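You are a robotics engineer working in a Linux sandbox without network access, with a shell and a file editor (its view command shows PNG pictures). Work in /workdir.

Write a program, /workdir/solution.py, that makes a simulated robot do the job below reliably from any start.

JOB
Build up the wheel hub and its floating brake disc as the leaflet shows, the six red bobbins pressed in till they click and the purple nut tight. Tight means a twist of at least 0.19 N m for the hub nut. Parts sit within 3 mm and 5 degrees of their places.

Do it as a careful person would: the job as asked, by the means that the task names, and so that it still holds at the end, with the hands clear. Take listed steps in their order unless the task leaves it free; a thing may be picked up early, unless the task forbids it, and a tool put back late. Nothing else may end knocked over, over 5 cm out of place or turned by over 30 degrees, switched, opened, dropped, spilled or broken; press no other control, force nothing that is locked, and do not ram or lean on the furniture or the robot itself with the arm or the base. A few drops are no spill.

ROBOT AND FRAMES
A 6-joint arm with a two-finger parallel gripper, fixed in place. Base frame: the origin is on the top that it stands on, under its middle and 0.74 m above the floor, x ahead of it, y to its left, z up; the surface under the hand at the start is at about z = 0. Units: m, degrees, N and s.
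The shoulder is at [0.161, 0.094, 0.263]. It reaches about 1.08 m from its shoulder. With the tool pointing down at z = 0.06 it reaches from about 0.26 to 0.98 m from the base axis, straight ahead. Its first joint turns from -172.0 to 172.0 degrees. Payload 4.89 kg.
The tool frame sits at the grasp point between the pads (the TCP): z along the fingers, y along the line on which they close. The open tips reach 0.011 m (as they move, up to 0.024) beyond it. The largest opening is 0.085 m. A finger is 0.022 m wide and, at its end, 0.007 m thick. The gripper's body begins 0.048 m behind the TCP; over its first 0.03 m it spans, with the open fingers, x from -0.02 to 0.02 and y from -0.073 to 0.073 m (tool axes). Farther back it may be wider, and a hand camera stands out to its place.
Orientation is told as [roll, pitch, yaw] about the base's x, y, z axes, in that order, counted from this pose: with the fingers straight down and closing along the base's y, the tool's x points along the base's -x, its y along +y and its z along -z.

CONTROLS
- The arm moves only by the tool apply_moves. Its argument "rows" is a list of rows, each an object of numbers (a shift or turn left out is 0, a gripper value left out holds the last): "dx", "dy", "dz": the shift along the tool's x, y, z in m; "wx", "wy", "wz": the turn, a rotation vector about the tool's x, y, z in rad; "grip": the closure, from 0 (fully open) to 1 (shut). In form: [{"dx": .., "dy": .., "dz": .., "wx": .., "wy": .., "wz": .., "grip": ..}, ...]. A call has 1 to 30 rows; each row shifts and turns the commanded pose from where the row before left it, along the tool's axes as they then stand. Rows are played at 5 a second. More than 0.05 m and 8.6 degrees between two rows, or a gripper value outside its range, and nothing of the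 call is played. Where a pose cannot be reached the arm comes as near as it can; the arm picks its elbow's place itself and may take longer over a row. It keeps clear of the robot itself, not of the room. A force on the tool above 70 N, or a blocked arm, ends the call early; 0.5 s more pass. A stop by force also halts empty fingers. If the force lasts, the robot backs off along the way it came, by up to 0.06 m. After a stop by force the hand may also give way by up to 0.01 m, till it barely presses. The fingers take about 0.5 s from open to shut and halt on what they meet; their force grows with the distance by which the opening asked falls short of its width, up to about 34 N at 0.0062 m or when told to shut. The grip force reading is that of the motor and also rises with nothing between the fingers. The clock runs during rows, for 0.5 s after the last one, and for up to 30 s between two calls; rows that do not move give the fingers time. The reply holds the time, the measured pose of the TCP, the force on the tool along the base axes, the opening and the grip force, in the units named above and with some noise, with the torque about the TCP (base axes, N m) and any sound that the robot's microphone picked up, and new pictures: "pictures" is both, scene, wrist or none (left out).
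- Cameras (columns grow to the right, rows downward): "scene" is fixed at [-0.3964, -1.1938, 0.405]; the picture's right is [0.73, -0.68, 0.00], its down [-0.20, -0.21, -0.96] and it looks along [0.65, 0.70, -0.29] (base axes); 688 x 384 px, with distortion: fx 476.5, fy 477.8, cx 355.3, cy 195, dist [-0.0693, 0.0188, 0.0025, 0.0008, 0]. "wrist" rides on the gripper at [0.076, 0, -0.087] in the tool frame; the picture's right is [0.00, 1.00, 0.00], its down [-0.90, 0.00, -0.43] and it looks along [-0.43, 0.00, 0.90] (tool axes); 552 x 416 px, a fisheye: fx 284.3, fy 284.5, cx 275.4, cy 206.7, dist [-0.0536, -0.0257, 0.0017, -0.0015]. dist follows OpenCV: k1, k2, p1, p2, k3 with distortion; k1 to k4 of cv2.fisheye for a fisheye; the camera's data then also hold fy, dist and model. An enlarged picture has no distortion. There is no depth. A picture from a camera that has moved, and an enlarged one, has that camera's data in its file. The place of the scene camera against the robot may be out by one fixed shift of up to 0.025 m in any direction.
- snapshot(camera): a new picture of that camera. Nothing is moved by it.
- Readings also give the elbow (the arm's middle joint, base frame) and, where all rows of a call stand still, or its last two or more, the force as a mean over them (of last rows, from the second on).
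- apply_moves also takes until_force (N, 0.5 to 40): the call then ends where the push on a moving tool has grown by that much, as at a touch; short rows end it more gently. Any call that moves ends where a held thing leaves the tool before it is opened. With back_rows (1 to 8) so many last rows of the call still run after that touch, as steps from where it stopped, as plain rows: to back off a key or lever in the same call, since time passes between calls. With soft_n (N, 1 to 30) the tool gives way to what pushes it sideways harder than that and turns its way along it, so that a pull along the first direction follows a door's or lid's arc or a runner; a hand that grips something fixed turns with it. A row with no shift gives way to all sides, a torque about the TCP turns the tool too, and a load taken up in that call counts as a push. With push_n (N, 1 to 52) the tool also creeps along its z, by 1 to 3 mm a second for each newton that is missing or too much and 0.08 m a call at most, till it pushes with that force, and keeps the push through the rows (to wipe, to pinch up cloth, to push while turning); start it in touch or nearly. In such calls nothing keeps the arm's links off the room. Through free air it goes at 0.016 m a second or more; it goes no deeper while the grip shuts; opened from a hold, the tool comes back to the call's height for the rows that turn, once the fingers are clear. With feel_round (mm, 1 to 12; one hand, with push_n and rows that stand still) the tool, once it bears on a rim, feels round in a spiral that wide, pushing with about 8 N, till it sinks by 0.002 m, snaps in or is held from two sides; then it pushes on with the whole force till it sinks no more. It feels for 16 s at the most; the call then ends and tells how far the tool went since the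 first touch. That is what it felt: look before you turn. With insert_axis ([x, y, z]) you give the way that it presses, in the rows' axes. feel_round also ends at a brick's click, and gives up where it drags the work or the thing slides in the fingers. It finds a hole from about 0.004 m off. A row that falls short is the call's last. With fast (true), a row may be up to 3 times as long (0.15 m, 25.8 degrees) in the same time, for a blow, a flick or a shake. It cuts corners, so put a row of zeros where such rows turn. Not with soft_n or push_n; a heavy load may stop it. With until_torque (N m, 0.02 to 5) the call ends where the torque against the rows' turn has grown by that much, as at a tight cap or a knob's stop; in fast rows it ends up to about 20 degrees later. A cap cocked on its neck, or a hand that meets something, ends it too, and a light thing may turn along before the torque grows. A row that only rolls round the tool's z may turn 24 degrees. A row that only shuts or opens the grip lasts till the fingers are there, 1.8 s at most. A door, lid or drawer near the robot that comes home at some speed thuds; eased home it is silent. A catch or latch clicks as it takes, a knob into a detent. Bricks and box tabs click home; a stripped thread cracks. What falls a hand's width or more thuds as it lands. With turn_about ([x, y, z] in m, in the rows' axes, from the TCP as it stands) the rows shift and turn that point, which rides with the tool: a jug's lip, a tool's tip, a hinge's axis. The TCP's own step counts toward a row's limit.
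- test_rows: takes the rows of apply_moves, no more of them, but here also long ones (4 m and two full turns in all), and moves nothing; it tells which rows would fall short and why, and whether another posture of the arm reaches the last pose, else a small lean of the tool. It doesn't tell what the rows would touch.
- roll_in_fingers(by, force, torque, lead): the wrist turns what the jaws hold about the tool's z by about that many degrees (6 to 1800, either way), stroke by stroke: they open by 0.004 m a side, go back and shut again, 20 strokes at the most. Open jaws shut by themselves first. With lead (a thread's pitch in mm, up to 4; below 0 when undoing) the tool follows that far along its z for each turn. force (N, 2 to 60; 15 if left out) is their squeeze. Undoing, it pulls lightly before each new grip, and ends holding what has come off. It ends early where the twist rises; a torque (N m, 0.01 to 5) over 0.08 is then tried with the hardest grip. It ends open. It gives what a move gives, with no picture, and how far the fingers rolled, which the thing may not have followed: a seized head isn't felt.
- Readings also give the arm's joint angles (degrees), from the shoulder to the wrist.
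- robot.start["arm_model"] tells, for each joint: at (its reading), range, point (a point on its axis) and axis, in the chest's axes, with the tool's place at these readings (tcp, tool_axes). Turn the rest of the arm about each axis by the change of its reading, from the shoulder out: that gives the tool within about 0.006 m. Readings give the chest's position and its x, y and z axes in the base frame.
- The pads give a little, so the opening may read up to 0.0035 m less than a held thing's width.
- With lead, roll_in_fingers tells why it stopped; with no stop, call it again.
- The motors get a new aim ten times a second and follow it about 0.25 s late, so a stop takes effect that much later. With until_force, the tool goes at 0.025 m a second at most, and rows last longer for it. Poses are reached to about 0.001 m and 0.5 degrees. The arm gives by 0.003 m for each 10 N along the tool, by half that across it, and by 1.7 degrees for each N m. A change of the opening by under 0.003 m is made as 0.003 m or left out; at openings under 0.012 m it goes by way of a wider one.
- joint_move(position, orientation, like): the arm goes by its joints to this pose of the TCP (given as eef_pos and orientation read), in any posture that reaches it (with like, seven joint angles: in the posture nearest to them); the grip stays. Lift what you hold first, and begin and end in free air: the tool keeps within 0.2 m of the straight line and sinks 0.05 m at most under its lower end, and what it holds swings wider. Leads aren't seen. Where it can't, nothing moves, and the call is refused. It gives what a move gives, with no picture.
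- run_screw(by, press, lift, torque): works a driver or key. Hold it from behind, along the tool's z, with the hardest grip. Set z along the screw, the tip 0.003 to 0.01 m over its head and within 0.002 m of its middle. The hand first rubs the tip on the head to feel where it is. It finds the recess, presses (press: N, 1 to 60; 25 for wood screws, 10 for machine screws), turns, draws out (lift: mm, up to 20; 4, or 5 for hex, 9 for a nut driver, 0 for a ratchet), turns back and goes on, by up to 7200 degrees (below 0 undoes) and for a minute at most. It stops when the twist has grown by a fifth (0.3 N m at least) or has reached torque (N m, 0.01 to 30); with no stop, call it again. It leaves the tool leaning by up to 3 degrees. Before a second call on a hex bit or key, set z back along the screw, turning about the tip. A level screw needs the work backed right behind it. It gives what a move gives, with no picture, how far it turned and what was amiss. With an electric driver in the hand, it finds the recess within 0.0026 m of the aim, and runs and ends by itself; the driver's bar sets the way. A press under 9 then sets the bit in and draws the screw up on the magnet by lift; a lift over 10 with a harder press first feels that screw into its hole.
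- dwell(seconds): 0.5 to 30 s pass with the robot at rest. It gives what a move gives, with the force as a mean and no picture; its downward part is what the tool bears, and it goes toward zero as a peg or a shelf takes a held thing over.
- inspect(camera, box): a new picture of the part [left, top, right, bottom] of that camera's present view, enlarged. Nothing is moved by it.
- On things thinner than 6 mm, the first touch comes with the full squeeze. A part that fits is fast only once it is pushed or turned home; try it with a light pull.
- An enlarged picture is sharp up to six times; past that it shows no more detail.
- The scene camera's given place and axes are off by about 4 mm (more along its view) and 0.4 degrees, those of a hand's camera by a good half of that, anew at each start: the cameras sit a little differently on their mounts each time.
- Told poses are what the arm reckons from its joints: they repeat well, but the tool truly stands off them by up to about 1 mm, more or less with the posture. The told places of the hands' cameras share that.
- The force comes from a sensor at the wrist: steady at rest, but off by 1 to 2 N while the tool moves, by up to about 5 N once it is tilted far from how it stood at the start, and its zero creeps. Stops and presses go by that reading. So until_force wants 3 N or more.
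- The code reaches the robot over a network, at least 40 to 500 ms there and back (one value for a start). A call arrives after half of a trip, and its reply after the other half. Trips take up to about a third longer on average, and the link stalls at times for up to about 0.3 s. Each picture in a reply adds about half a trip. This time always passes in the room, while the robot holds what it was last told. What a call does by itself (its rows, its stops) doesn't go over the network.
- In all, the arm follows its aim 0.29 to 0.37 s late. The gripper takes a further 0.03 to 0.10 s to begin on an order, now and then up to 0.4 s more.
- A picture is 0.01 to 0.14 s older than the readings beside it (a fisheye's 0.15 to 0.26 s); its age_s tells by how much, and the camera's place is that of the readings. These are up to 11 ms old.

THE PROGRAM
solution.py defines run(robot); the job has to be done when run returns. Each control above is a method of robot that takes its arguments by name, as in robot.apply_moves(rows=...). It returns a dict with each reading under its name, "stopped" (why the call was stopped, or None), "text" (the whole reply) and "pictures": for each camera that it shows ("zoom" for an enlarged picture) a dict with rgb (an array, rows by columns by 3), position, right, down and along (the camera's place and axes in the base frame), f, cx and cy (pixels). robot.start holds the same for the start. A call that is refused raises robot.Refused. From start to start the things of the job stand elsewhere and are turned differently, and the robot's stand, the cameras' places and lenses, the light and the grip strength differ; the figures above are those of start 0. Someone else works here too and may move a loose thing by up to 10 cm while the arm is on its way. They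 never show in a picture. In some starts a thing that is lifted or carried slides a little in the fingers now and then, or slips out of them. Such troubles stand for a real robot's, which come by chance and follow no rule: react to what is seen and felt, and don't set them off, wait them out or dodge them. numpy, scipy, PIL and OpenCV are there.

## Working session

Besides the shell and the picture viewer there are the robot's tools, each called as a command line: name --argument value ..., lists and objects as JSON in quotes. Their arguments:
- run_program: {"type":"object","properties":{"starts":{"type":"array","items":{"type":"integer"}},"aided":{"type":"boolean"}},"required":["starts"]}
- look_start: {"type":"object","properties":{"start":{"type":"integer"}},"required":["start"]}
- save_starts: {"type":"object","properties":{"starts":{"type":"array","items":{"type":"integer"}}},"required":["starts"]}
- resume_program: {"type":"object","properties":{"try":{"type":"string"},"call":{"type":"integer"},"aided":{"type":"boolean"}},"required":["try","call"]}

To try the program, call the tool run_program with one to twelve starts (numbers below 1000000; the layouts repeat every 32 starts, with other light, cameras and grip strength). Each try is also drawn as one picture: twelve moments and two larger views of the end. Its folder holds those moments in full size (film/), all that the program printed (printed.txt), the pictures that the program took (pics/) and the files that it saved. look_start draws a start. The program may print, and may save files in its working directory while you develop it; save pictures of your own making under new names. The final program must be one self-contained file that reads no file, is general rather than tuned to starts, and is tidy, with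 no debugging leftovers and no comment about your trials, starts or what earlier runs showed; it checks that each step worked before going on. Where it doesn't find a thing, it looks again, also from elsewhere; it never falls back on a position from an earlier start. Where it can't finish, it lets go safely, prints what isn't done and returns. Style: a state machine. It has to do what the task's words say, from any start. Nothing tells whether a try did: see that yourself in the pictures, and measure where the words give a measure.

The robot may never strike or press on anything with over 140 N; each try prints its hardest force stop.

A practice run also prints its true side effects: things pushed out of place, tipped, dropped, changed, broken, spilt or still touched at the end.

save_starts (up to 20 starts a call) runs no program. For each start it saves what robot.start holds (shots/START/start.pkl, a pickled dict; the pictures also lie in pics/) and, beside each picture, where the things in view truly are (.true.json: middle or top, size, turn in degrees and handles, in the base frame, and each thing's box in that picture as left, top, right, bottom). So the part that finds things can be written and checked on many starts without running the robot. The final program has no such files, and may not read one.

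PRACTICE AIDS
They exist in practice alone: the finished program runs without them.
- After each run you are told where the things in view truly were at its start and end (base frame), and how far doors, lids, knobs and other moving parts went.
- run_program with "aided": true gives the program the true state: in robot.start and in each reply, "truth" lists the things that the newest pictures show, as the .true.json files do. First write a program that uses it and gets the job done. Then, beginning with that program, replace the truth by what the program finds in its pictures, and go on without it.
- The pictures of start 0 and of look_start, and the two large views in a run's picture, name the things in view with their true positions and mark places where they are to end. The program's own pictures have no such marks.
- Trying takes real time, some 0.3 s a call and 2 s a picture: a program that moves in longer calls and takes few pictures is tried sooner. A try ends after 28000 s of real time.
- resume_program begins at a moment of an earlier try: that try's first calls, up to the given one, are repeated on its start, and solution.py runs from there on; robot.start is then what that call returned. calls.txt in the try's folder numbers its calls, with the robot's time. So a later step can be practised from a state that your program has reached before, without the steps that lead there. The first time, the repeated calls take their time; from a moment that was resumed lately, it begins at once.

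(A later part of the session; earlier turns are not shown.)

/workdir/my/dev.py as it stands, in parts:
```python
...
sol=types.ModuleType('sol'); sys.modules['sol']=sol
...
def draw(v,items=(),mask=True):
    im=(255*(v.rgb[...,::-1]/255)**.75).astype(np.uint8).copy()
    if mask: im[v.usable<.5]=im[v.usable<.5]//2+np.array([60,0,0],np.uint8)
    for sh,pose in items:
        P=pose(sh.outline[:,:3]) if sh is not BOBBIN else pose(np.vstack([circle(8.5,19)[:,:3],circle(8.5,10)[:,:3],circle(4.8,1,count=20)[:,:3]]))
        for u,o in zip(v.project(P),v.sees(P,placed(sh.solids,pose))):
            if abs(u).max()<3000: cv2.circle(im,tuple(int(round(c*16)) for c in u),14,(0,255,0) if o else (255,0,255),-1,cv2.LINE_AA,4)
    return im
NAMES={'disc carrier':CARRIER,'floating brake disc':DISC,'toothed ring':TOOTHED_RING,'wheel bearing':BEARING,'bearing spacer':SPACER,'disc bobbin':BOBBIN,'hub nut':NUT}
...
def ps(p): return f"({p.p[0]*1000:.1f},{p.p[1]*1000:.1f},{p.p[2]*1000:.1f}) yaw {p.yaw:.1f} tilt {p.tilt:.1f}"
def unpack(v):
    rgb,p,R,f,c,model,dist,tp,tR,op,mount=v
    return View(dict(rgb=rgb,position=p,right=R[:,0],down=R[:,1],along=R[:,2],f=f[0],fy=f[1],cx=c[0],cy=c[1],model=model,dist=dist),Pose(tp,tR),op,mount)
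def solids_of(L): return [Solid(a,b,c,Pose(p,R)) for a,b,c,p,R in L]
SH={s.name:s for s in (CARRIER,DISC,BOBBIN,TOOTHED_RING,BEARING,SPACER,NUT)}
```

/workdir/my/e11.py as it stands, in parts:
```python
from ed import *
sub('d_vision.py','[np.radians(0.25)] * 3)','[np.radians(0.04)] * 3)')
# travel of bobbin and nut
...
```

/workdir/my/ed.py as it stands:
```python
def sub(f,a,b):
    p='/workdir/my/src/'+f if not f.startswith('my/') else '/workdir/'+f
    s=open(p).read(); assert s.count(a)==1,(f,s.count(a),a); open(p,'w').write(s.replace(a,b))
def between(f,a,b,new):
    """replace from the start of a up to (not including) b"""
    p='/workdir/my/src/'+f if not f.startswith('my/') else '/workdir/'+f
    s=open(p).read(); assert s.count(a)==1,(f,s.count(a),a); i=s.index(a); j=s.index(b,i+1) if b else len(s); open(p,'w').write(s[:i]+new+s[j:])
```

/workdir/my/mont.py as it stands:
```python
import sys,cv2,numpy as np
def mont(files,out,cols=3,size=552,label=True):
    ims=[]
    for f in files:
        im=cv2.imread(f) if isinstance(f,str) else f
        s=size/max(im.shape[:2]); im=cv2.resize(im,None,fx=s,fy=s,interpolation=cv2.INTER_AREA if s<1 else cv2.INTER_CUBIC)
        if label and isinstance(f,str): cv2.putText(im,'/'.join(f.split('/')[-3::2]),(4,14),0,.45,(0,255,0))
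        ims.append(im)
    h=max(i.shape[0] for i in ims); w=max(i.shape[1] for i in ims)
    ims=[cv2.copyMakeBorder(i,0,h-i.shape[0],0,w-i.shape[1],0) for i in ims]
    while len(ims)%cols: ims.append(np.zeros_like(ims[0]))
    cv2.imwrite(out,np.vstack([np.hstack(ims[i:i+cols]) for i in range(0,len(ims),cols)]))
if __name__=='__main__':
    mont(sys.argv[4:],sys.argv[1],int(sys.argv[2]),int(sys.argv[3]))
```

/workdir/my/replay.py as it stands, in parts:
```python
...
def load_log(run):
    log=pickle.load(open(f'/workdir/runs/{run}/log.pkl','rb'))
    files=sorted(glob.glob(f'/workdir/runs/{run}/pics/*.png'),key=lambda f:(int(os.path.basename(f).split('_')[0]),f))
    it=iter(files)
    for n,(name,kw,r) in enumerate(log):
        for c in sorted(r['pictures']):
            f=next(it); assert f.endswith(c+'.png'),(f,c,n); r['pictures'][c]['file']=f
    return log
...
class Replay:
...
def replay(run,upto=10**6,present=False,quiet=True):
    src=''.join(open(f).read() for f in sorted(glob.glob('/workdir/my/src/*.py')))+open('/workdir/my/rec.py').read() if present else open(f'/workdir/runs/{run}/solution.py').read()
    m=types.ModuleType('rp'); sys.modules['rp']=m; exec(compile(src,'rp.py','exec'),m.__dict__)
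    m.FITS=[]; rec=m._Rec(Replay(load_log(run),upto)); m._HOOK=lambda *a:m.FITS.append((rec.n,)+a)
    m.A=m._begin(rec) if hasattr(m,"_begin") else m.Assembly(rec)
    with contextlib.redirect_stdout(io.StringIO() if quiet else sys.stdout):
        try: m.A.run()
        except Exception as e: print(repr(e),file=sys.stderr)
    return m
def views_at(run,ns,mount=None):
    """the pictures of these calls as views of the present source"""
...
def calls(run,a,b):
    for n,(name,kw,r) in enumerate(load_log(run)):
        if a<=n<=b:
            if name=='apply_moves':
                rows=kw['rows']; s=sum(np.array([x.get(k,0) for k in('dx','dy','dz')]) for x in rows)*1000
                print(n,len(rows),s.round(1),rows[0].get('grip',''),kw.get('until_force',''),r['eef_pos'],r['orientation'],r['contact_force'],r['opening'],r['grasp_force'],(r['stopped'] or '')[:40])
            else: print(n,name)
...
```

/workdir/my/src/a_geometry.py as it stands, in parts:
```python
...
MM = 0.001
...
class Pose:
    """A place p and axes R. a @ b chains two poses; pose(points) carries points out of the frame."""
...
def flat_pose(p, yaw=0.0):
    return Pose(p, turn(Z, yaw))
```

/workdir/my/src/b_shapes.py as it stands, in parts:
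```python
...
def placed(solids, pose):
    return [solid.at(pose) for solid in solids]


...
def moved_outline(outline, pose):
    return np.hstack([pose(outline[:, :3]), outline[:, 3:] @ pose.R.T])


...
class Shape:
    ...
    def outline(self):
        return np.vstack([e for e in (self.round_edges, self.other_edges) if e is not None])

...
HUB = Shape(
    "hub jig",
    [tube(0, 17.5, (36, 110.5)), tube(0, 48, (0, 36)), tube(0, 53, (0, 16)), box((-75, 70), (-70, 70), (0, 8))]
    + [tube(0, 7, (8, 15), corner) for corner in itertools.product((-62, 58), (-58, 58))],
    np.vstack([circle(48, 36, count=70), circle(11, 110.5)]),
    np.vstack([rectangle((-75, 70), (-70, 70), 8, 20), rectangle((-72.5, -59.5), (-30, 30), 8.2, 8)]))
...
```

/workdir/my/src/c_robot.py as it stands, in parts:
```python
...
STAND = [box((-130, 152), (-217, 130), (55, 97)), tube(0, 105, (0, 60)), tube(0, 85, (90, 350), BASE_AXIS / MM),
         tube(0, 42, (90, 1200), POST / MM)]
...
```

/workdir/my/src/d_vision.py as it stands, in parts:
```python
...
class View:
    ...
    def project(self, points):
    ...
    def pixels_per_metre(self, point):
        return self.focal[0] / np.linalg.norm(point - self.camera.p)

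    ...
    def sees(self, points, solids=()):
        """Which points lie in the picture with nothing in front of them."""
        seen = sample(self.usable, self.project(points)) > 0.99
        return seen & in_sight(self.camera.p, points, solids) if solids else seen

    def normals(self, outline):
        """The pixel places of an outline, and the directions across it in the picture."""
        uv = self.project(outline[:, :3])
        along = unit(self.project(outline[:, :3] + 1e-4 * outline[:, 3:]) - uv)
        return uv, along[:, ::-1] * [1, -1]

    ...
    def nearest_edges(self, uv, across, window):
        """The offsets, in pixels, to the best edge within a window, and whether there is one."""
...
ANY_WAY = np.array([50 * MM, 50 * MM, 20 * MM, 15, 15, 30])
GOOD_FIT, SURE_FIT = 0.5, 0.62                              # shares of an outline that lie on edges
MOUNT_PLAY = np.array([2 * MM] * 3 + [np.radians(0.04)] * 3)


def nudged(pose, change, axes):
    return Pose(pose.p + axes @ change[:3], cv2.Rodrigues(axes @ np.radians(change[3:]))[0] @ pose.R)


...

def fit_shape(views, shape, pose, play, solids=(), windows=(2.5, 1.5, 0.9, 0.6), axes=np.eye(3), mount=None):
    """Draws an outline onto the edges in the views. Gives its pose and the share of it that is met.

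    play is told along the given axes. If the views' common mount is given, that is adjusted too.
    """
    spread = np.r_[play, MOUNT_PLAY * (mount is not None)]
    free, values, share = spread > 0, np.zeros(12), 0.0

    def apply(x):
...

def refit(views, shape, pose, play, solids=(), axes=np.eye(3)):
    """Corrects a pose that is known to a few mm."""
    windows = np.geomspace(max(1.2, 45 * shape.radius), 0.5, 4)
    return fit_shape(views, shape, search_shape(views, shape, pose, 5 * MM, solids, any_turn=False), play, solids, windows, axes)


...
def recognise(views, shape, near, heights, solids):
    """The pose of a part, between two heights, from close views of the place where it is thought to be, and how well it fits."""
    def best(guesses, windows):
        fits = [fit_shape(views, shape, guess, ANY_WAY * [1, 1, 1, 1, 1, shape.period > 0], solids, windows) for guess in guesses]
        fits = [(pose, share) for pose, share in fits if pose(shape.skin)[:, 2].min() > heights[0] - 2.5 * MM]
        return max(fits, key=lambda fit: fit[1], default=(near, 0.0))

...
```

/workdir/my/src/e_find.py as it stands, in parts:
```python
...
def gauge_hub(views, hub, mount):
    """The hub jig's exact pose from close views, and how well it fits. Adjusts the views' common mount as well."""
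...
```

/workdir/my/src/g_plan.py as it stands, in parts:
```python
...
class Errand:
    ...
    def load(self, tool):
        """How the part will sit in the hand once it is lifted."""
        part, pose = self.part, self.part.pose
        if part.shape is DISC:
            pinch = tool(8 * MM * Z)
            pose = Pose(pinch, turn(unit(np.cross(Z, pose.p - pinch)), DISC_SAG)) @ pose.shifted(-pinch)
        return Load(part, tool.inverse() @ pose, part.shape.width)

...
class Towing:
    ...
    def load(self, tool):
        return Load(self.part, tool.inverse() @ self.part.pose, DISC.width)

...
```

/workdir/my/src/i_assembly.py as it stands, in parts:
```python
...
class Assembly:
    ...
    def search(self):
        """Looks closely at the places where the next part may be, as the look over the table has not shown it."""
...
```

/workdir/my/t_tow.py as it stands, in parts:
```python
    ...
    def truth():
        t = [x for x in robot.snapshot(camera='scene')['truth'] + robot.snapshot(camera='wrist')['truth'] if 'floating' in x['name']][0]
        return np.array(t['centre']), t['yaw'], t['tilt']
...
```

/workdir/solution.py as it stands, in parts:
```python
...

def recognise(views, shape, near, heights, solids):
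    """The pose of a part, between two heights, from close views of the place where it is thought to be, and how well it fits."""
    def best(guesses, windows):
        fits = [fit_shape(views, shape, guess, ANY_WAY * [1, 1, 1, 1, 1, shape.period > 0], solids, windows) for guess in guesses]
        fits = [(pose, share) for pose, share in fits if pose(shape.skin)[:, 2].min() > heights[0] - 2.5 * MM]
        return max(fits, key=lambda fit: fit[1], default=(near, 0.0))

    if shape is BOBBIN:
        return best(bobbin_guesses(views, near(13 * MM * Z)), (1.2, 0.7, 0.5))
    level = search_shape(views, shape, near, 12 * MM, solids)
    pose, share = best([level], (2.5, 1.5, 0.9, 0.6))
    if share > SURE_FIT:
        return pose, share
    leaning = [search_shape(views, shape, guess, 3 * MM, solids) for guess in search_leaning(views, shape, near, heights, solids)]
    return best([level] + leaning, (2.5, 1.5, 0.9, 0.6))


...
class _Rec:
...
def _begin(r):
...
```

View /workdir/runs/036_start29/film.png

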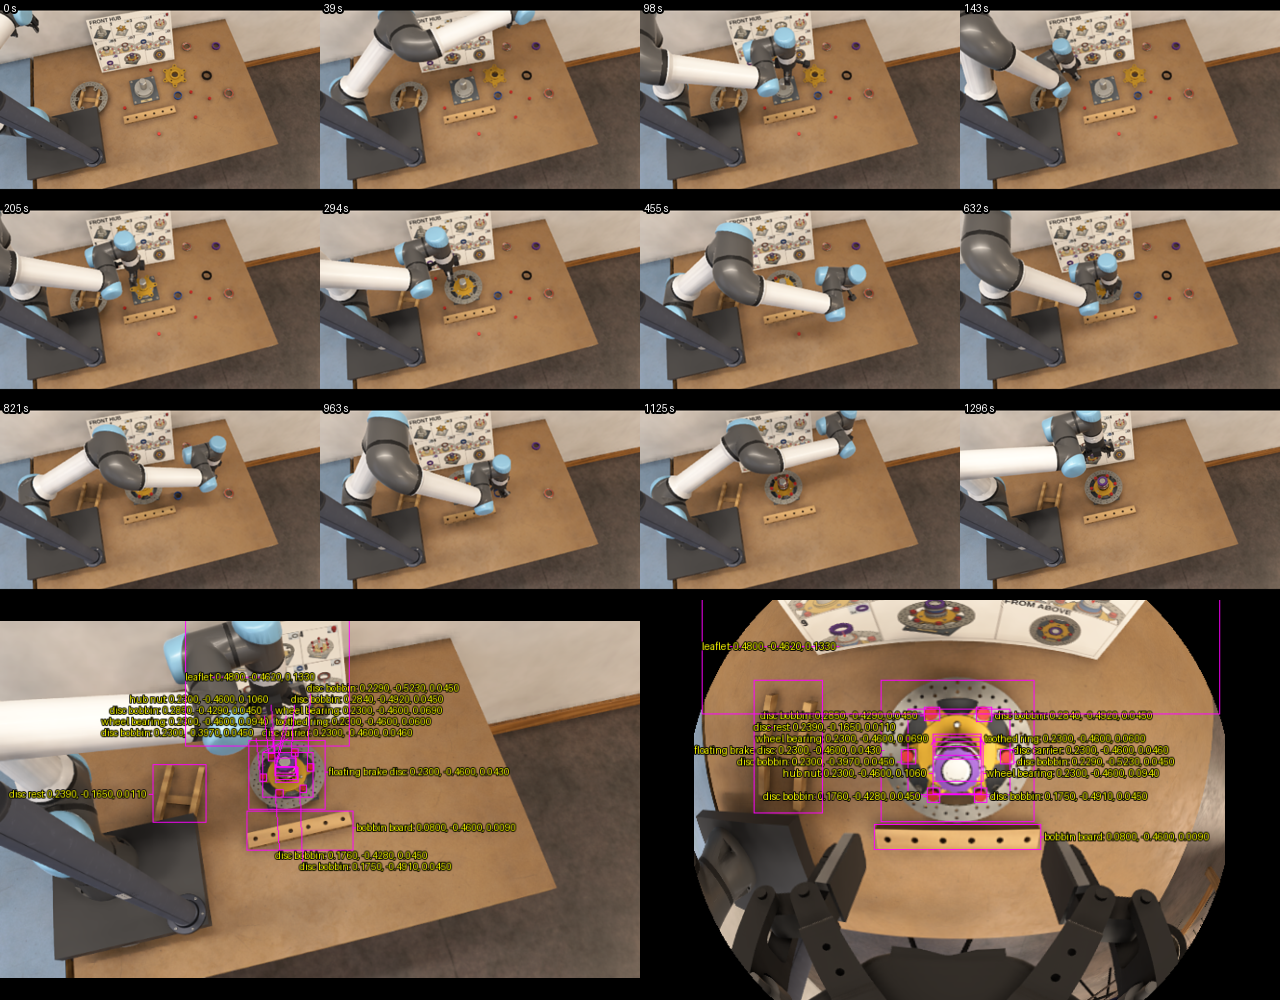

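```bash
cd /workdir/my; python3 - <<'EOF'
from replay import *
calls('036_start20',121,136)
print()
calls('036_start17',106,122)
EOF
cd ..; grep -A8 "carry carrier" runs/036_start17/dev.txt | cut -c1-170; for d in runs/03[56]* runs/02[36]*; do echo -n "$d: "; grep -A6 "lower carrier" $d/dev.txt | grep -c "p=\["; done 2>/dev/null | tr '\n' ' '
```

```text
121 test_rows
122 24 [195.9  80.2 -85.6]   [0.3302, -0.4088, 0.153] [0.3, 0.1, -60.2] [-0.3, -0.7, -2.2] 0.054 30.7 
123 inspect
124 3 [-0.8 -0.6  0.9]   [0.3298, -0.4096, 0.1521] [0.3, 0.1, -60.2] [0.0, -0.9, -2.3] 0.054 30.7 
125 3 [-0.4 -0.   0.2]   [0.3307, -0.4103, 0.1515] [0.3, 0.1, -60.2] [0.4, -1.0, -2.9] 0.054 30.5 
126 3 [ 0.4 -0.3 -0.3]   [0.3292, -0.4106, 0.1519] [0.3, 0.1, -60.2] [0.4, -0.8, -2.7] 0.054 31.2 
127 3 [0.  0.8 0. ]   [0.3308, -0.4102, 0.152] [0.3, 0.1, -60.2] [0.8, -0.7, -2.5] 0.054 30.5 
128 3 [ 0.4 -0.5  0.1]   [0.3299, -0.4098, 0.1517] [0.3, 0.1, -60.2] [0.0, -1.1, -2.9] 0.054 31.3 
129 21 [ 0.  -0.2 68.3]  7 [0.3298, -0.41, 0.0831] [0.3, 0.1, -60.2] [0.3, -1.3, -1.9] 0.054 31.1 
130 6 [ 0.  -0.  10.2]  7 [0.3302, -0.4108, 0.078] [0.4, 0.0, -60.2] [0.6, 2.8, 12.7] 0.0347 30.9 stopped in row 6: the force on the tool 
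131 dwell
132 22 [  0.    0.3 -74. ]  15 [0.3302, -0.4107, 0.078] [0.3, -0.1, -60.2] [-0.4, -1.7, -2.6] 0.0347 30.8 stopped in row 4: the force on the tool 
133 18 [ 0.  -0.1 30. ]  4 [0.3301, -0.4105, 0.0784] [0.3, 0.0, -60.2] [-0.4, -1.8, -2.6] 0.0347 31.3 stopped in row 2: the force on the tool 
134 1 [0 0 0] 0.272  [0.3301, -0.4105, 0.0784] [0.3, 0.0, -60.2] [-0.2, -0.8, -0.1] 0.0625 0.1 
135 6 [  0.    0.1 -40. ]   [0.3299, -0.41, 0.1189] [0.3, 0.0, -60.2] [0.6, -1.1, -0.9] 0.0625 0.0 
136 18 [  0.    0.2 -70. ]  15 [0.3293, -0.4104, 0.1887] [0.3, 0.0, -60.2] [0.1, -0.8, -0.8] 0.0625 0.0 

106 3 [-0.3  0.1  0.2]   [0.3301, -0.4098, 0.1515] [0.2, -0.1, -179.8] [0.0, -0.7, -2.7] 0.0541 30.6 
107 3 [-0.3  0.1  0.2]   [0.3296, -0.4104, 0.1512] [0.2, -0.1, -179.8] [0.0, -0.1, -2.2] 0.0541 30.7 
108 3 [ 0.1 -0.4 -0. ]   [0.3296, -0.4104, 0.1512] [0.2, -0.1, -179.8] [0.3, -0.1, -2.0] 0.0541 31.1 
109 21 [ 0.  -0.1 68.4]  7 [0.3302, -0.4099, 0.0833] [0.3, 0.1, -179.8] [3.0, -2.2, -2.0] 0.0541 30.5 
110 3 [-0.5 -0.   0.4]   [0.3302, -0.4099, 0.0833] [0.3, 0.1, -179.8] [2.9, -2.3, -2.0] 0.0541 30.5 
111 3 [-0.5 -0.   0.4]   [0.3301, -0.4102, 0.0822] [0.2, 0.2, -179.8] [4.8, -0.1, -1.6] 0.0541 31.0 
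112 3 [-0.5 -0.2 -0.4]   [0.3301, -0.4101, 0.0822] [0.2, 0.3, -179.8] [8.0, -2.1, -4.2] 0.0541 31.0 
113 3 [-0.5 -0.1 -0.4]   [0.3301, -0.4101, 0.0822] [0.2, 0.3, -179.8] [8.0, -2.2, -4.0] 0.0541 30.4 
114 3 [-0.5 -0.1 -0.4]   [0.33, -0.41, 0.0827] [0.3, 0.4, -179.8] [10.7, -3.8, -6.6] 0.0541 31.2 
115 6 [ 0.  -0.  10.5]  7 [0.3298, -0.4098, 0.0788] [0.4, 0.7, -179.8] [3.4, -3.5, -3.8] 0.0541 30.6 stopped in row 4: the force on the tool 
116 16 [-1. -0.  1.]   [0.3297, -0.41, 0.0793] [0.2, 0.8, -179.8] [10.8, -3.2, -1.7] 0.0541 31.2 
117 5 [ 0.  -0.   7.1]  7 [0.3296, -0.4099, 0.078] [0.4, 0.9, -179.7] [1.0, -0.9, -3.2] 0.0541 30.9 stopped in row 3: the force on the tool 
118 16 [-1.  -0.5  1. ]   [0.3295, -0.4099, 0.0776] [0.5, 1.1, -179.7] [2.4, -1.3, -1.7] 0.0541 30.3 
119 5 [ 0.  -0.   5.4]  7 [0.3298, -0.4098, 0.073] [0.5, 1.1, -179.7] [2.9, -1.9, -1.9] 0.0541 31.0 
120 15 [ 0.  -0.   7.8]  5 [0.3296, -0.4099, 0.0676] [0.4, 0.9, -179.7] [0.6, -0.9, -2.6] 0.0541 29.9 stopped in row 13: the force on the tool
121 1 [0 0 0] 0.2  [0.3288, -0.4092, 0.0678] [0.4, 0.9, -179.7] [0.5, -0.6, 0.3] 0.0683 0.1 
122 7 [  0.    0.1 -84.9]   [0.3275, -0.4094, 0.1527] [0.4, 0.9, -179.7] [0.0, -1.3, -0.5] 0.0683 0.1 
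#98 213s carry carrier
   ref carr (330.9,-409.4,121.2)y30.0t0.2 d=[0.7,0.5,1.2] a=0.3 s=0.72 err=[0.8,0.5,0.7]
#103 223s lower carrier
      #115 p=[0.3298, -0.4098, 0.0788] F=[3.4, -3.5, -3.8] M=[0.13, -0.07, 0.0] stopped in row 4: the force on the tool changed by as much as was aske
      #117 p=[0.3296, -0.4099, 0.078] F=[1.0, -0.9, -3.2] M=[0.05, 0.04, -0.01] stopped in row 3: the force on the tool changed by as much as was aske
      #120 p=[0.3296, -0.4099, 0.0676] F=[0.6, -0.9, -2.6] M=[0.08, 0.02, 0.01] stopped in row 13: the force on the tool changed by as much as was ask
   left at (331.1,-409.7,36.7)y30.1t1.1 goal (330.6,-409.7,35.9)y30.0t0.0
#123 264s examine carrier
   rec carr (330.3,-409.2,35.5)y30.2t0.3 d=[-0.7,0.5,-1.3] a=1.4 s=0.90 err=[0.4,0.8,-1.0]
runs/035_start10: 0 runs/035_start13: 4 runs/035_start15: 1 runs/035_start16: 1 runs/035_start17: 0 runs/035_start18: 1 runs/035_start24: 1 runs/036_start17: 3 runs/036_start20: 3 runs/036_start21: 3 runs/036_start23: 0 runs/036_start27: 4 runs/036_start28: 1 runs/036_start29: 1 runs/036_start30: 1 runs/023_start19: 1 runs/023_start25: 1 runs/023_start26: 1 runs/023_start3: 2 runs/023_start31: 2 runs/023_start9: 1 runs/026_start0: 1 runs/026_start12: 1 runs/026_start14: 2 runs/026_start22: 1 runs/026_start24: 0 runs/026_start7: 2 
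```

```bash
cd /workdir; grep -E "^#|Hitch|rec (carr|bobb)|ref carr" runs/036_start21/dev.txt | cut -c1-130 | grep -B1 -E "s=0\.5[0-9]"; echo; grep -B6 -A14 "toothed ring is not" runs/036_start28/dev.txt | cut -c1-170
```

```text
#38 60s examine bobbin
   rec bobb (349.8,-569.0,0.5)y-0.0t2.0 d=[-1.4,0.7,-0.8] a=2.0 s=0.51 err=[1.5,-0.1,0.5]
--
#86 152s examine carrier
   rec carr (380.7,-674.6,1.1)y34.7t0.5 d=[-0.8,-0.1,-0.2] a=0.5 s=0.52 err=[1.7,0.4,0.6]
#93 160s approach carrier
   ref carr (381.4,-674.4,1.1)y34.7t0.0 d=[0.6,0.2,0.0] a=0.0 s=0.51 err=[2.4,0.6,0.6]
--
#302 508s examine bobbin
   rec bobb (158.3,-760.5,0.8)y-0.0t1.5 d=[1.1,-2.8,-0.5] a=1.5 s=0.52 err=[2.5,-0.3,0.8]
--
#376 630s examine bobbin
   rec bobb (30.9,-737.9,0.4)y-0.0t0.2 d=[-0.5,1.2,-0.9] a=0.4 s=0.53 err=[1.9,0.1,0.4]

#439 899s search bobbin
   rec toot (118.8,-147.1,-0.0)y-1.1t0.0 d=[-11.7,10.2,0.0] a=0.0 s=0.00
   rec toot (239.8,-185.4,135.0)y21.3t41.8 d=[109.3,-28.2,135.0] a=41.8 s=0.92
#450 922s examine toothed ring
   rec toot (239.0,-170.1,17.3)y13.5t31.3 d=[-0.8,15.4,-117.7] a=44.5 s=0.08
   rec toot (241.8,-180.7,136.7)y16.6t41.8 d=[1.9,4.7,1.7] a=0.0 s=0.00
Hitch in examine: the toothed ring is not where it was seen
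#459 940s recover toothed ring
#459 940s survey toothed ring
#477 973s take_stock toothed ring
   toot[100,-652,0] bear[429,-927,0] bear[163,-862,0] spac[240,-674,0] nut[560,-742,0]
   leaflet (161.4,-0.1,0.0)y-0.1t0.0 bobbin board (-149.0,1.3,0.0)y0.1t0.0 disc rest (-6.4,286.0,0.0)y60.1t0.0
#477 973s examine toothed ring
   rec toot (98.8,-653.5,-0.1)y9.4t0.3 d=[-0.9,-1.2,-0.1] a=0.3 s=0.96 err=[0.9,0.5,-0.6]
#483 997s approach toothed ring
   fit lean 0 yaw -141 open 72 cost 0
   ref toot (98.9,-653.6,-0.1)y9.4t0.0 d=[0.0,-0.1,0.0] a=0.0 s=0.96 err=[0.9,0.4,-0.6]
#492 1014s carry toothed ring
   ref toot (330.6,-460.2,121.5)y14.9t0.5 d=[0.1,0.4,1.0] a=0.1 s=0.98 err=[0.6,0.8,1.0]
#495 1022s lower toothed ring
   left at (330.6,-459.1,55.9)y14.9t0.5 goal (330.5,-459.3,55.0)y15.0t0.0
```

```bash
cd /workdir; head -12 runs/036_start21/dev.txt | cut -c1-250; echo; grep -n -A2 -E "take_stock|Hitch|search" runs/036_start28/dev.txt | cut -c1-330; grep -h "^   hub" runs/03[56]*/dev.txt
```

```text
#0 0s seek_hub 
#5 6s survey 
#23 31s calibrate 
   hub (331.2,-459.6,1.3)y-0.1t0.0 mount [-0.5  0.3 -2.4] [ 0.08 -0.06  0.15]
#38 60s take_stock 
   carr[382,-674,1] brak[255,-156,23] bobb[351,-570,1] bobb[157,-758,1] bobb[471,-816,1] bobb[261,-572,1] bobb[25,-510,1] bobb[447,-554,1] toot[265,-882,1] bear[134,-643,1] bear[352,-819,1] spac[440,-879,1] nut[566,-791,1]
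   leaflet (162.4,-0.3,0.0)y-0.3t0.0 bobbin board (-148.5,0.2,0.0)y0.1t0.0 disc rest (-76.6,303.3,0.0)y65.7t0.0
#38 60s examine bobbin
   rec bobb (349.8,-569.0,0.5)y-0.0t2.0 d=[-1.4,0.7,-0.8] a=2.0 s=0.51 err=[1.5,-0.1,0.5]
#45 86s approach bobbin
   park lean 2 yaw -45 open 31 cost 0
   ref bobb (350.6,-568.8,0.6)y1.5t2.0 d=[0.8,0.2,0.0] a=0.1 s=0.58 err=[2.3,0.1,0.6]

5:#38 72s take_stock 
6-   carr[382,-708,0] brak[324,-173,22] bobb[369,-555,0] bobb[105,-447,0] bobb[115,-655,0] bobb[351,-347,0] bobb[437,-343,0] bobb[347,-389,0] toot[100,-653,0] bear[162,-862,0] bear[429,-927,0] spac[240,-674,0] nut[559,-742,0]
7-   leaflet (161.5,-0.0,0.0)y-0.3t0.0 bobbin board (-149.4,1.3,0.0)y0.0t0.0 disc rest (-6.9,286.1,-0.0)y60.2t0.0
--
21:Hitch in examine: the bobbin is not where it was seen
22-#72 165s recover bobbin
23-#73 170s survey bobbin
24:#91 198s take_stock bobbin
25-   carr[380,-709,0] brak[323,-174,22] bobb[119,-657,0] bobb[107,-449,0] bobb[351,-349,0] bobb[435,-345,0] bobb[511,-159,0] bobb[273,-561,0] bear[161,-863,0] bear[426,-926,0] spac[239,-674,0] nut[558,-742,0]
26-   leaflet (163.3,-0.9,0.0)y-0.1t0.0 bobbin board (-150.5,0.3,0.0)y0.0t0.0 disc rest (-7.9,285.0,0.0)y60.2t0.0
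--
161:#439 899s search bobbin
162-   rec toot (118.8,-147.1,-0.0)y-1.1t0.0 d=[-11.7,10.2,0.0] a=0.0 s=0.00
163-   rec toot (239.8,-185.4,135.0)y21.3t41.8 d=[109.3,-28.2,135.0] a=41.8 s=0.92
--
167:Hitch in examine: the toothed ring is not where it was seen
168-#459 940s recover toothed ring
169-#459 940s survey toothed ring
170:#477 973s take_stock toothed ring
171-   toot[100,-652,0] bear[429,-927,0] bear[163,-862,0] spac[240,-674,0] nut[560,-742,0]
172-   leaflet (161.4,-0.1,0.0)y-0.1t0.0 bobbin board (-149.0,1.3,0.0)y0.1t0.0 disc rest (-6.4,286.0,0.0)y60.1t0.0
   hub (523.4,-127.9,-0.4)y44.9t0.0 mount [ 0.2 -1.9  0.9] [ 0.27 -0.19 -0.01]
   hub (329.9,-460.8,0.2)y0.1t0.0 mount [ 1.2  1.1 -0.9] [-0.15 -0.13 -0.1 ]
   hub (330.1,-410.3,-0.0)y-0.1t0.0 mount [ 2.4  1.6 -6.2] [ 0.02 -0.26  0.05]
   hub (280.4,-360.8,0.4)y-0.1t0.0 mount [ 1.3  0.8 -0.2] [ 0.09 -0.24 -0.13]
   hub (278.8,-409.9,0.4)y0.1t0.0 mount [ 1.8 -2.9 -3.5] [ 0.03  0.08 -0.13]
   hub (57.2,523.2,-0.1)y-225.1t0.0 mount [-2.8 -0.2  2. ] [-0.21 -0.06 -0.07]
   hub (330.6,-409.7,-0.1)y0.0t0.0 mount [-0.2 -0.2  2.7] [-0.07 -0.13  0.08]
   hub (330.4,-409.2,0.0)y-0.0t0.0 mount [ 3.   0.6 -4.3] [-0.01  0.02 -0.14]
   hub (331.2,-459.6,1.3)y-0.1t0.0 mount [-0.5  0.3 -2.4] [ 0.08 -0.06  0.15]
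   hub (523.8,-56.8,0.0)y45.0t0.0 mount [ 2.  -1.7 -2.3] [ 0.08 -0.04  0.14]
   hub (329.8,-410.4,0.0)y0.1t0.0 mount [2.2 1.9 3.7] [-0.09 -0.11 -0.02]
   hub (330.5,-459.3,-0.0)y-0.0t0.0 mount [ 2.1  1.2 -1.9] [-0.02 -0.07  0.15]
   hub (229.5,-459.2,0.6)y0.1t0.0 mount [-0.9  3.  -2.5] [ 0.16 -0.08 -0.16]
   hub (524.3,-56.8,-0.2)y45.1t0.0 mount [-1.4 -1.   4.3] [-0.37 -0.    0.02]
```

```bash
cd /workdir/my; sed -n 12,22p ../runs/036_start28/dev.txt | cut -c1-150; grep -B5 -A1 Hitch ../runs/035_start24/dev.txt | cut -c1-150; cat > t_cal.py <<'EOF'
from replay import *
run=sys.argv[1]
log=load_log(run)
t=[l for l in open(f'/workdir/runs/{run}/dev.txt') if l[0]=='#']
a=[int(l.split()[0][1:]) for l in t if 'calibrate' in l][0]; b=[int(l.split()[0][1:]) for l in t if 'take_stock' in l][0]
ns=[n for n in range(a,b+1) if log[n][0]=='inspect']
mount=np.zeros(6); views=views_at(run,ns,mount)
m=re.search(r'hub \((.*?)\)y(.*?)t',open(f'/workdir/runs/{run}/dev.txt').read()); hub=flat_pose(np.array(m[1].split(','),float)*[.001,.001,0],float(m[2]))
for shift in [(0,0,0),(0,0,-.007),(0,0,.007),*itertools.product((-3.5*MM,3.5*MM),repeat=3)]:
    mount[:]=*shift,0,0,0
    pose,share=fit_shape(views,HUB,hub,ANY_WAY*[1,1,1,0,0,1],STAND,(5,3,1.5,.9,.6,.6),mount=mount)
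    print(ps(pose),round(share,3),(mount[:3]*1000).round(1),np.degrees(mount[3:]).round(2))
pose,share=gauge_hub(views,hub,mount)
mont([draw(v,[(HUB,pose)]) for v in views],'/workdir/my/a.png',3,520)
EOF
python3 t_cal.py 036_start21
```

```text
   ref bobb (346.6,-392.7,7.9)y-0.0t0.0 d=[-0.1,-0.1,0.0] a=0.0 s=0.89 err=[0.6,0.3,-0.1]
#52 118s carry bobbin
   ref bobb (510.1,-158.7,29.9)y-0.0t0.1 d=[0.3,0.2,-0.1] a=0.1 s=0.81 err=[0.1,0.3,-0.1]
#55 124s park bobbin
      #57 p=[0.51, -0.1595, 0.0364] F=[0.3, -0.7, 0.5] M=[0.06, 0.04, 0.01] stopped in row 11: the force on the tool changed by as much as was ask
   left at (511.0,-159.1,-0.0)y-0.0t0.1 goal (510.7,-159.4,-0.0)y-0.0t0.0
#59 134s examine bobbin
   rec bobb (368.5,-555.3,-0.0)y0.0t0.0 d=[0.0,0.0,0.0] a=0.0 s=0.00
   rec bobb (368.5,-555.3,-0.0)y0.0t0.0 d=[0.0,0.0,0.0] a=0.0 s=0.00
Hitch in examine: the bobbin is not where it was seen
#72 165s recover bobbin
      #313 p=[0.0746, 0.4635, 0.0805] F=[0.5, -0.3, 1.0] M=[0.06, 0.05, 0.01] stopped in row 13: the force on the tool changed by as much as was ask
      #316 p=[0.0747, 0.4629, 0.0789] F=[-1.5, -7.4, 25.3] M=[-0.08, 0.1, -0.01]  heard: snap
#317 561s examine bobbin
   rec bobb (17.2,231.2,-0.1)y0.0t0.0 d=[0.0,0.0,0.0] a=0.0 s=0.00
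   rec bobb (17.2,231.2,-0.1)y0.0t0.0 d=[0.0,0.0,0.0] a=0.0 s=0.00
Hitch in examine: the bobbin is not where it was seen
#331 599s recover bobbin
(331.3,-459.6,1.3) yaw -0.1 tilt 0.0 0.577 [-0.5  0.3 -2.4] [ 0.09 -0.06  0.16]
(331.3,-459.6,1.3) yaw -0.1 tilt 0.0 0.574 [-0.5  0.4 -2.4] [ 0.09 -0.06  0.15]
(331.3,-459.6,1.3) yaw -0.0 tilt 0.0 0.574 [-0.5  0.3 -2.4] [ 0.09 -0.07  0.15]
(331.3,-459.6,1.3) yaw -0.0 tilt 0.0 0.569 [-0.5  0.4 -2.4] [ 0.1  -0.07  0.14]
(331.3,-459.6,1.3) yaw -0.0 tilt 0.0 0.565 [-0.4  0.4 -2.4] [ 0.1  -0.07  0.14]
(331.3,-459.7,1.3) yaw -0.0 tilt 0.0 0.551 [-0.4  0.4 -2.3] [ 0.12 -0.08  0.12]
(331.3,-459.6,1.3) yaw -0.0 tilt 0.0 0.564 [-0.5  0.4 -2.3] [ 0.11 -0.07  0.14]
(331.2,-459.6,1.3) yaw -0.1 tilt 0.0 0.576 [-0.5  0.3 -2.4] [ 0.08 -0.06  0.15]
(331.2,-459.9,0.6) yaw 0.1 tilt 0.0 0.517 [ 0.3 -0.4 -1.9] [ 0.06 -0.2  -0.07]
(331.2,-459.6,1.3) yaw -0.0 tilt 0.0 0.574 [-0.5  0.3 -2.4] [ 0.08 -0.06  0.15]
(331.2,-459.6,1.3) yaw -0.1 tilt 0.0 0.588 [-0.5  0.3 -2.4] [ 0.05 -0.04  0.16]
```

View /workdir/my/a.png

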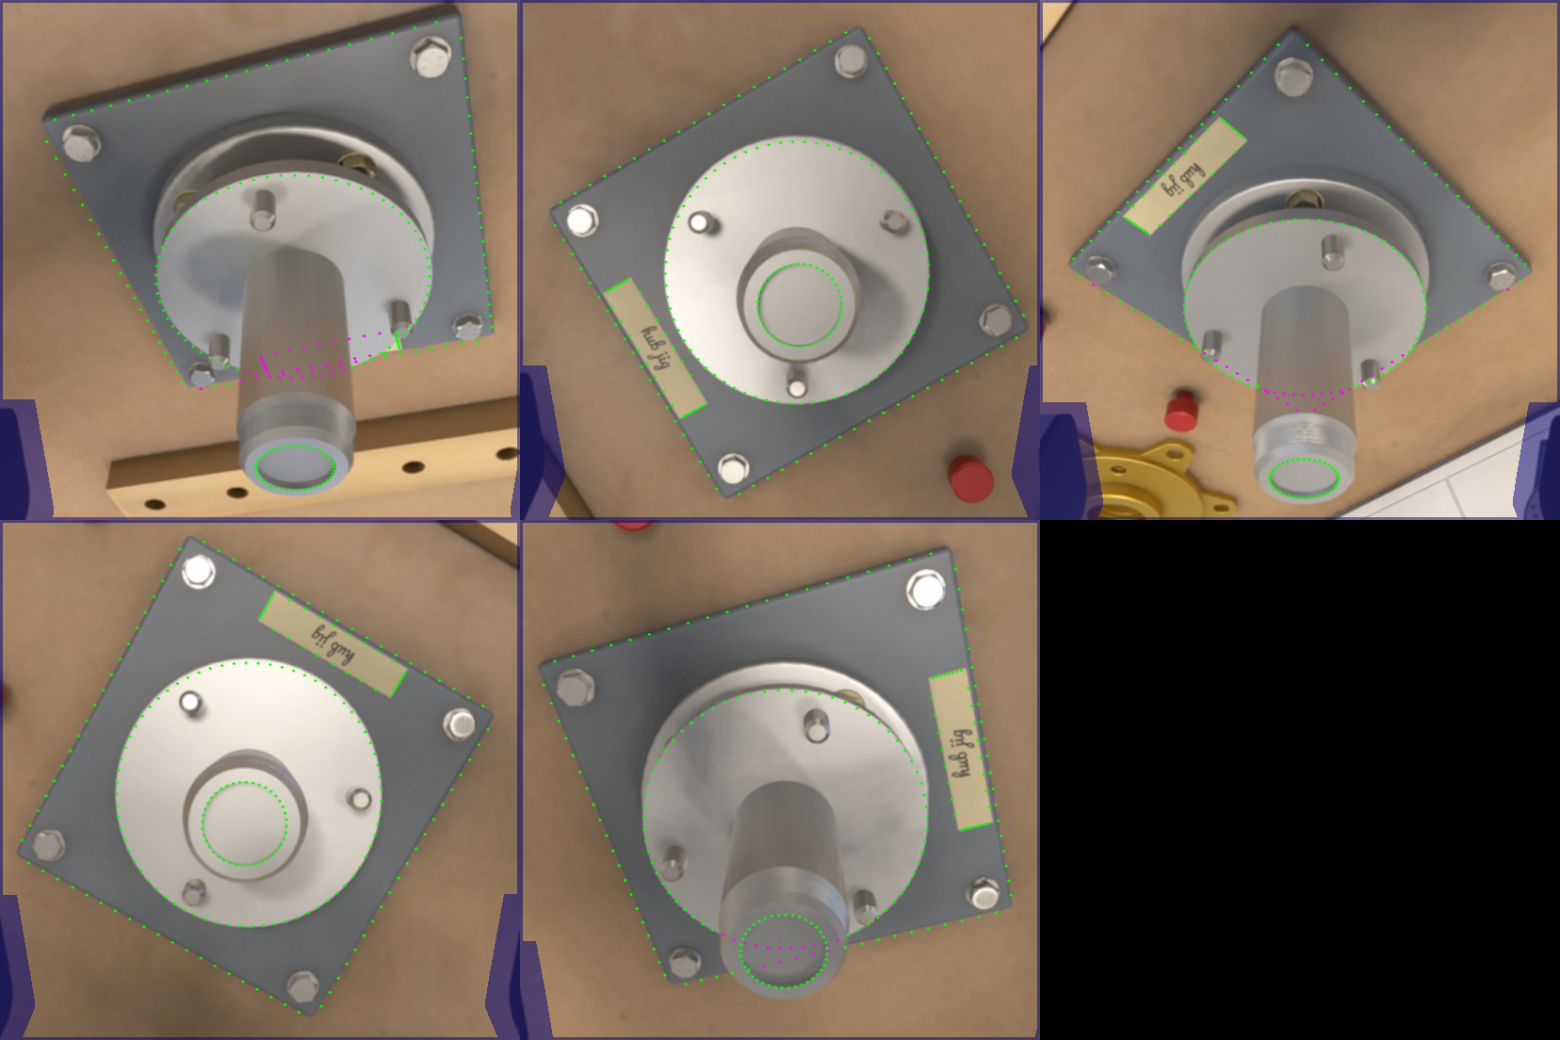

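```bash
cd /workdir/my; nproc; free -g | head -2; ls *.py | tr '\n' ' '; du -sh ../runs; df -h /workdir | tail -1; cat > dump.py <<'EOF'
"""dump.py RUN: pickles every recognise call of a try with the truth."""
from replay import *
run=sys.argv[1]
src=open(f'/workdir/runs/{run}/solution.py').read()
m=types.ModuleType('rp'); sys.modules['rp']=m; exec(compile(src,'rp.py','exec'),m.__dict__)
rec=m._Rec(Replay(load_log(run),10**6)); out=[]
def pv(v): return (v.rgb,v.told.p,v.told.R,v.focal,v.centre,v.model,v.dist,v.tool.p,v.tool.R,v.opening,v.mount.copy())
def hook(name,views,shape,pose,r,a,k):
    if name=='recognise':
        out.append(dict(n=rec.n,views=[pv(v) for v in views],shape=shape.name,near=(pose.p,pose.R),heights=a[0],solids=[(s.low,s.high,s.bore,s.pose.p,s.pose.R) for s in a[1]],res=(r[0].p,r[0].R,r[1]),truth=list(m._TRUTH)))
m._HOOK=hook
A=m._begin(rec)
with contextlib.redirect_stdout(io.StringIO()):
    try: A.run()
    except Exception as e: print(run,repr(e),rec.n,file=sys.stderr)
pickle.dump(out,open(f'/workdir/my/fits/{run}.pkl','wb')); print(run,len(out))
EOF
mkdir -p fits; export OMP_NUM_THREADS=1 OPENBLAS_NUM_THREADS=1; time (ls ../runs | grep -E "^03[56]_" | grep -v 035_start17 | xargs -P $(nproc) -n1 python3 dump.py)
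```

```text
2
               total        used        free      shared  buff/cache   available
Mem:               3           0           3           0           0           3
ba.py ba2.py ba3.py ba_hub.py base.py build.py dev.py disc.py e1.py e10.py e11.py e12.py e13.py e14.py e15.py e16.py e17.py e18.py e19.py e2.py e3.py e4.py e5.py e6.py e7.py e8.py e9.py ed.py hand.py health.py hold.py keepfits.py layouts.py mont.py moves.py reach.py reach2.py rec.py replay.py slides.py t.py t2.py t3.py t_cal.py t_margin.py t_rows.py t_start.py t_tow.py tp.py 1.9G	../runs
/dev/vda        252G  3.7G   78G   5% /
035_start10 23
035_start13 29
035_start15 27
035_start16 24
035_start18 26
035_start24 27
036_start17 23
036_start20 25
036_start21 24
Still running in the background as job /tmp/bash_jobs.1000/dfc52f57d51a (pid 8409).
```

```bash
cd /workdir/my; cat > e20.py <<'EOF'
from ed import *
between('d_vision.py','def fit_shape(','def refit(','''def fit_shape(views, shape, pose, play, solids=(), windows=(2.5, 1.5, 0.9, 0.6), axes=np.eye(3), mount=None, slack=0):
    """Draws an outline onto the edges in the views. Gives its pose and the share of it that is met.

    play is told along the given axes. If the views' common mount is given, that is adjusted too.
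    With slack, each view may slide a little, as the arm stands slightly off the pose that it tells.
    """
    spread = np.r_[play, MOUNT_PLAY * (mount is not None), np.full(2 * len(views), slack)]
    free, values, share = spread > 0, np.zeros(len(spread)), 0.0
    slides = values[12:].reshape(-1, 2)

    def apply(x):
        values[free] = x * spread[free]
        if mount is not None:
            mount[:] = values[6:12]
        return nudged(pose, values[:6], axes)

    def misses(x):
        now = apply(x)
        return np.concatenate([((view.project(now(points)) + slide * scale - target) * across).sum(1)
                               for slide, (view, scale, points, target, across) in zip(slides, pairs)])

    def costs(x):
        gaps = misses(x)
        return np.r_[np.sign(gaps) * np.sqrt(np.log1p(gaps ** 2)), 0.5 * x]

    values[6:12] = 0 if mount is None else mount
    x = values[free] / spread[free]
    for window in windows:
        now, pairs, seen_count = apply(x), [], 0
        edges = moved_outline(shape.outline, now)
        for view, slide in zip(views, slides):
            scale = view.pixels_per_metre(now.p)
            reach = window * MM * scale
            uv, across = view.normals(edges)
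            uv += slide * scale
            offset, found = view.nearest_edges(uv, across, max(2.0, reach))
            seen = view.sees(edges[:, :3], placed(shape.solids, now) + list(solids))
            seen_count += seen.sum()
            use = seen & found
            pairs.append((view, scale, shape.outline[use, :3], (uv + offset[:, None] * across)[use], across[use] / max(0.6, reach / 3)))
        if sum(len(pair[2]) for pair in pairs) < 12:
            return pose, 0.0
        x = least_squares(costs, x, max_nfev=12, x_scale="jac").x
        share = (np.abs(misses(x)) < 1.5).sum() / max(seen_count, 0.3 * len(shape.outline))
    return apply(x), share


''')
sub('d_vision.py','''        fits = [fit_shape(views, shape, guess, ANY_WAY * [1, 1, 1, 1, 1, shape.period > 0], solids, windows) for guess in guesses]
        fits = [(pose, share) for pose, share in fits if pose(shape.skin)[:, 2].min() > heights[0] - 2.5 * MM]
''','''        play = ANY_WAY * [1, 1, 1, 1, 1, shape.period > 0]
        fits = [fit_shape(views, shape, guess, play, solids, windows, slack=VIEW_SLACK) for guess in guesses]
        fits = [(pose, share) for pose, share in fits if heights[0] - 2.5 * MM < pose(shape.skin)[:, 2].min() < heights[1] + 5 * MM]
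''')
sub('d_vision.py','''MOUNT_PLAY = np.array([2 * MM] * 3 + [np.radians(0.04)] * 3)
''','''MOUNT_PLAY = np.array([2 * MM] * 3 + [np.radians(0.04)] * 3)
VIEW_SLACK = 0.05 * MM
''')
EOF
cat > t_rec.py <<'EOF'
from dev import *
import os
slacks=[float(x) for x in sys.argv[1].split(',')]
rows=[]
for f in sorted(sum((glob.glob(f'/workdir/my/fits/{g}.pkl') for g in sys.argv[2:]),[])):
    D=pickle.load(open(f,'rb')); R=[]
    for d in D:
        if len(d['views'])!=2 or d['res'][2]<0.3: continue
        sh=SH[d['shape']]; old=Pose(*d['res'][:2]); mid=old(Z*sh.height/2)
        T=[t for t in d['truth'] if NAMES.get(t['name']) is sh and math.dist(t['centre'],mid)<0.02]
        if not T: continue
        t=min(T,key=lambda t:math.dist(t['centre'],mid)); views=[unpack(v) for v in d['views']]; r=[]
        for s in slacks:
            sol.VIEW_SLACK=s*MM
            p,share=recognise(views,sh,Pose(*d['near']),d['heights'],solids_of(d['solids']))
            e=(p(Z*sh.height/2)-t['centre'])*1000
            r.append((share,np.hypot(*e[:2]),abs(e[2]),abs(p.tilt-t['tilt'])))
        R.append(r); rows.append((os.path.basename(f)[:-4],d['n'],sh.name,r))
    R=np.array(R)
    print(os.path.basename(f)[:-4],' | '.join(f"s {R[:,k,0].min():.2f}/{R[:,k,0].mean():.2f} xy {R[:,k,1].mean():.2f}/{R[:,k,1].max():.1f} z {R[:,k,2].mean():.2f}/{R[:,k,2].max():.1f} t {R[:,k,3].mean():.1f}/{R[:,k,3].max():.1f}" for k in range(len(slacks))),flush=True)
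pickle.dump(rows,open(f'/workdir/my/rows_{os.getpid()}.pkl','wb'))
EOF
sleep 420; cat /tmp/bash_jobs.1000/dfc52f57d51a/stdout | tail -6
```

```text
036_start21 24
036_start23 24
036_start27 24
036_start28 31
036_start29 24
036_start30 25
```

```bash
cd /workdir/my; cp -r src src_036; python3 e20.py; export OMP_NUM_THREADS=1 OPENBLAS_NUM_THREADS=1; (python3 t_rec.py 0,0.025,0.05,0.1 '035*' '036_start21' > o1.txt 2>&1 &) ; timeout 570 python3 t_rec.py 0,0.025,0.05,0.1 '036_start1*' '036_start2[0378]' '036_start29' '036_start30' > o2.txt 2>&1; sleep 5; cat o1.txt o2.txt
```

```text
035_start10 s 0.81/0.90 xy 0.69/1.1 z 0.80/1.5 t 0.2/0.7 | s 0.83/0.91 xy 0.68/1.1 z 0.77/1.3 t 0.2/0.7 | s 0.83/0.91 xy 0.68/1.1 z 0.73/1.3 t 0.2/0.5 | s 0.82/0.92 xy 0.68/1.1 z 0.69/1.3 t 0.2/0.5
035_start13 s 0.49/0.88 xy 0.87/1.5 z 0.53/1.5 t 0.4/4.7 | s 0.49/0.89 xy 0.87/1.5 z 0.52/1.5 t 0.4/5.0 | s 0.50/0.89 xy 0.87/1.6 z 0.49/1.5 t 0.4/4.8 | s 0.51/0.89 xy 0.88/1.6 z 0.47/1.6 t 0.4/5.1
035_start15 s 0.65/0.86 xy 0.51/1.1 z 0.28/0.8 t 0.3/0.9 | s 0.74/0.89 xy 0.51/1.1 z 0.27/0.6 t 0.2/0.7 | s 0.73/0.89 xy 0.51/1.1 z 0.26/0.6 t 0.2/0.6 | s 0.76/0.90 xy 0.50/1.1 z 0.27/0.8 t 0.2/0.7
035_start16 s 0.80/0.90 xy 0.78/1.2 z 0.34/1.0 t 0.2/0.7 | s 0.83/0.91 xy 0.77/1.3 z 0.31/0.9 t 0.2/0.6 | s 0.84/0.91 xy 0.77/1.3 z 0.27/0.6 t 0.2/0.5 | s 0.83/0.91 xy 0.77/1.3 z 0.24/0.6 t 0.2/0.5
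035_start18 s 0.65/0.90 xy 0.95/1.5 z 0.33/1.0 t 0.5/1.1 | s 0.81/0.91 xy 0.96/1.5 z 0.38/1.0 t 0.4/0.9 | s 0.80/0.92 xy 0.96/1.4 z 0.47/1.2 t 0.3/0.7 | s 0.81/0.92 xy 0.96/1.5 z 0.60/1.6 t 0.3/0.5
035_start24 s 0.82/0.90 xy 0.87/1.4 z 0.25/0.6 t 0.3/0.9 | s 0.81/0.91 xy 0.87/1.4 z 0.23/0.6 t 0.3/0.8 | s 0.81/0.91 xy 0.87/1.4 z 0.26/0.8 t 0.3/0.7 | s 0.81/0.91 xy 0.92/1.7 z 0.31/1.4 t 0.3/1.2
036_start17 s 0.74/0.90 xy 0.77/1.1 z 0.50/1.1 t 0.3/1.0 | s 0.81/0.92 xy 0.78/1.1 z 0.44/0.9 t 0.2/0.5 | s 0.81/0.92 xy 0.78/1.2 z 0.37/0.8 t 0.2/0.5 | s 0.83/0.92 xy 0.79/1.2 z 0.32/0.6 t 0.2/0.5
036_start20 s 0.82/0.90 xy 0.87/1.6 z 0.24/1.0 t 0.3/0.8 | s 0.82/0.91 xy 0.88/1.7 z 0.22/0.8 t 0.2/0.7 | s 0.82/0.91 xy 0.89/1.7 z 0.20/0.7 t 0.2/0.6 | s 0.80/0.91 xy 0.92/1.8 z 0.21/0.9 t 0.2/0.6
036_start23 s 0.72/0.89 xy 0.83/1.4 z 0.35/0.9 t 0.3/1.9 | s 0.73/0.90 xy 0.82/1.4 z 0.30/0.7 t 0.3/1.9 | s 0.71/0.91 xy 0.81/1.4 z 0.25/0.5 t 0.2/2.0 | s 0.70/0.91 xy 0.80/1.3 z 0.24/0.6 t 0.2/2.0
036_start27 s 0.83/0.90 xy 0.64/1.1 z 0.57/1.2 t 0.4/1.4 | s 0.85/0.91 xy 0.63/1.1 z 0.51/1.2 t 0.3/1.0 | s 0.84/0.91 xy 0.62/1.1 z 0.42/1.0 t 0.3/0.7 | s 0.84/0.91 xy 0.61/1.2 z 0.35/0.7 t 0.2/0.7
036_start28 s 0.82/0.90 xy 0.90/1.7 z 0.35/1.1 t 0.3/0.9 | s 0.82/0.90 xy 0.90/1.7 z 0.31/1.1 t 0.3/0.8 | s 0.81/0.91 xy 0.92/1.8 z 0.28/1.0 t 0.2/0.8 | s 0.81/0.91 xy 0.96/1.8 z 0.26/0.6 t 0.2/0.8
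036_start29 s 0.76/0.90 xy 1.03/1.6 z 0.25/0.7 t 0.3/1.0 | s 0.84/0.92 xy 1.04/1.5 z 0.30/0.7 t 0.3/0.9 | s 0.83/0.92 xy 1.07/1.6 z 0.36/1.0 t 0.2/0.7 | s 0.82/0.92 xy 1.10/1.7 z 0.45/1.4 t 0.2/0.5
036_start30 s 0.62/0.87 xy 1.00/1.5 z 0.77/1.4 t 0.3/1.6 | s 0.75/0.89 xy 0.99/1.5 z 0.72/1.2 t 0.2/1.0 | s 0.78/0.90 xy 0.98/1.5 z 0.66/1.1 t 0.2/0.7 | s 0.79/0.90 xy 0.97/1.6 z 0.60/1.1 t 0.2/0.7
```

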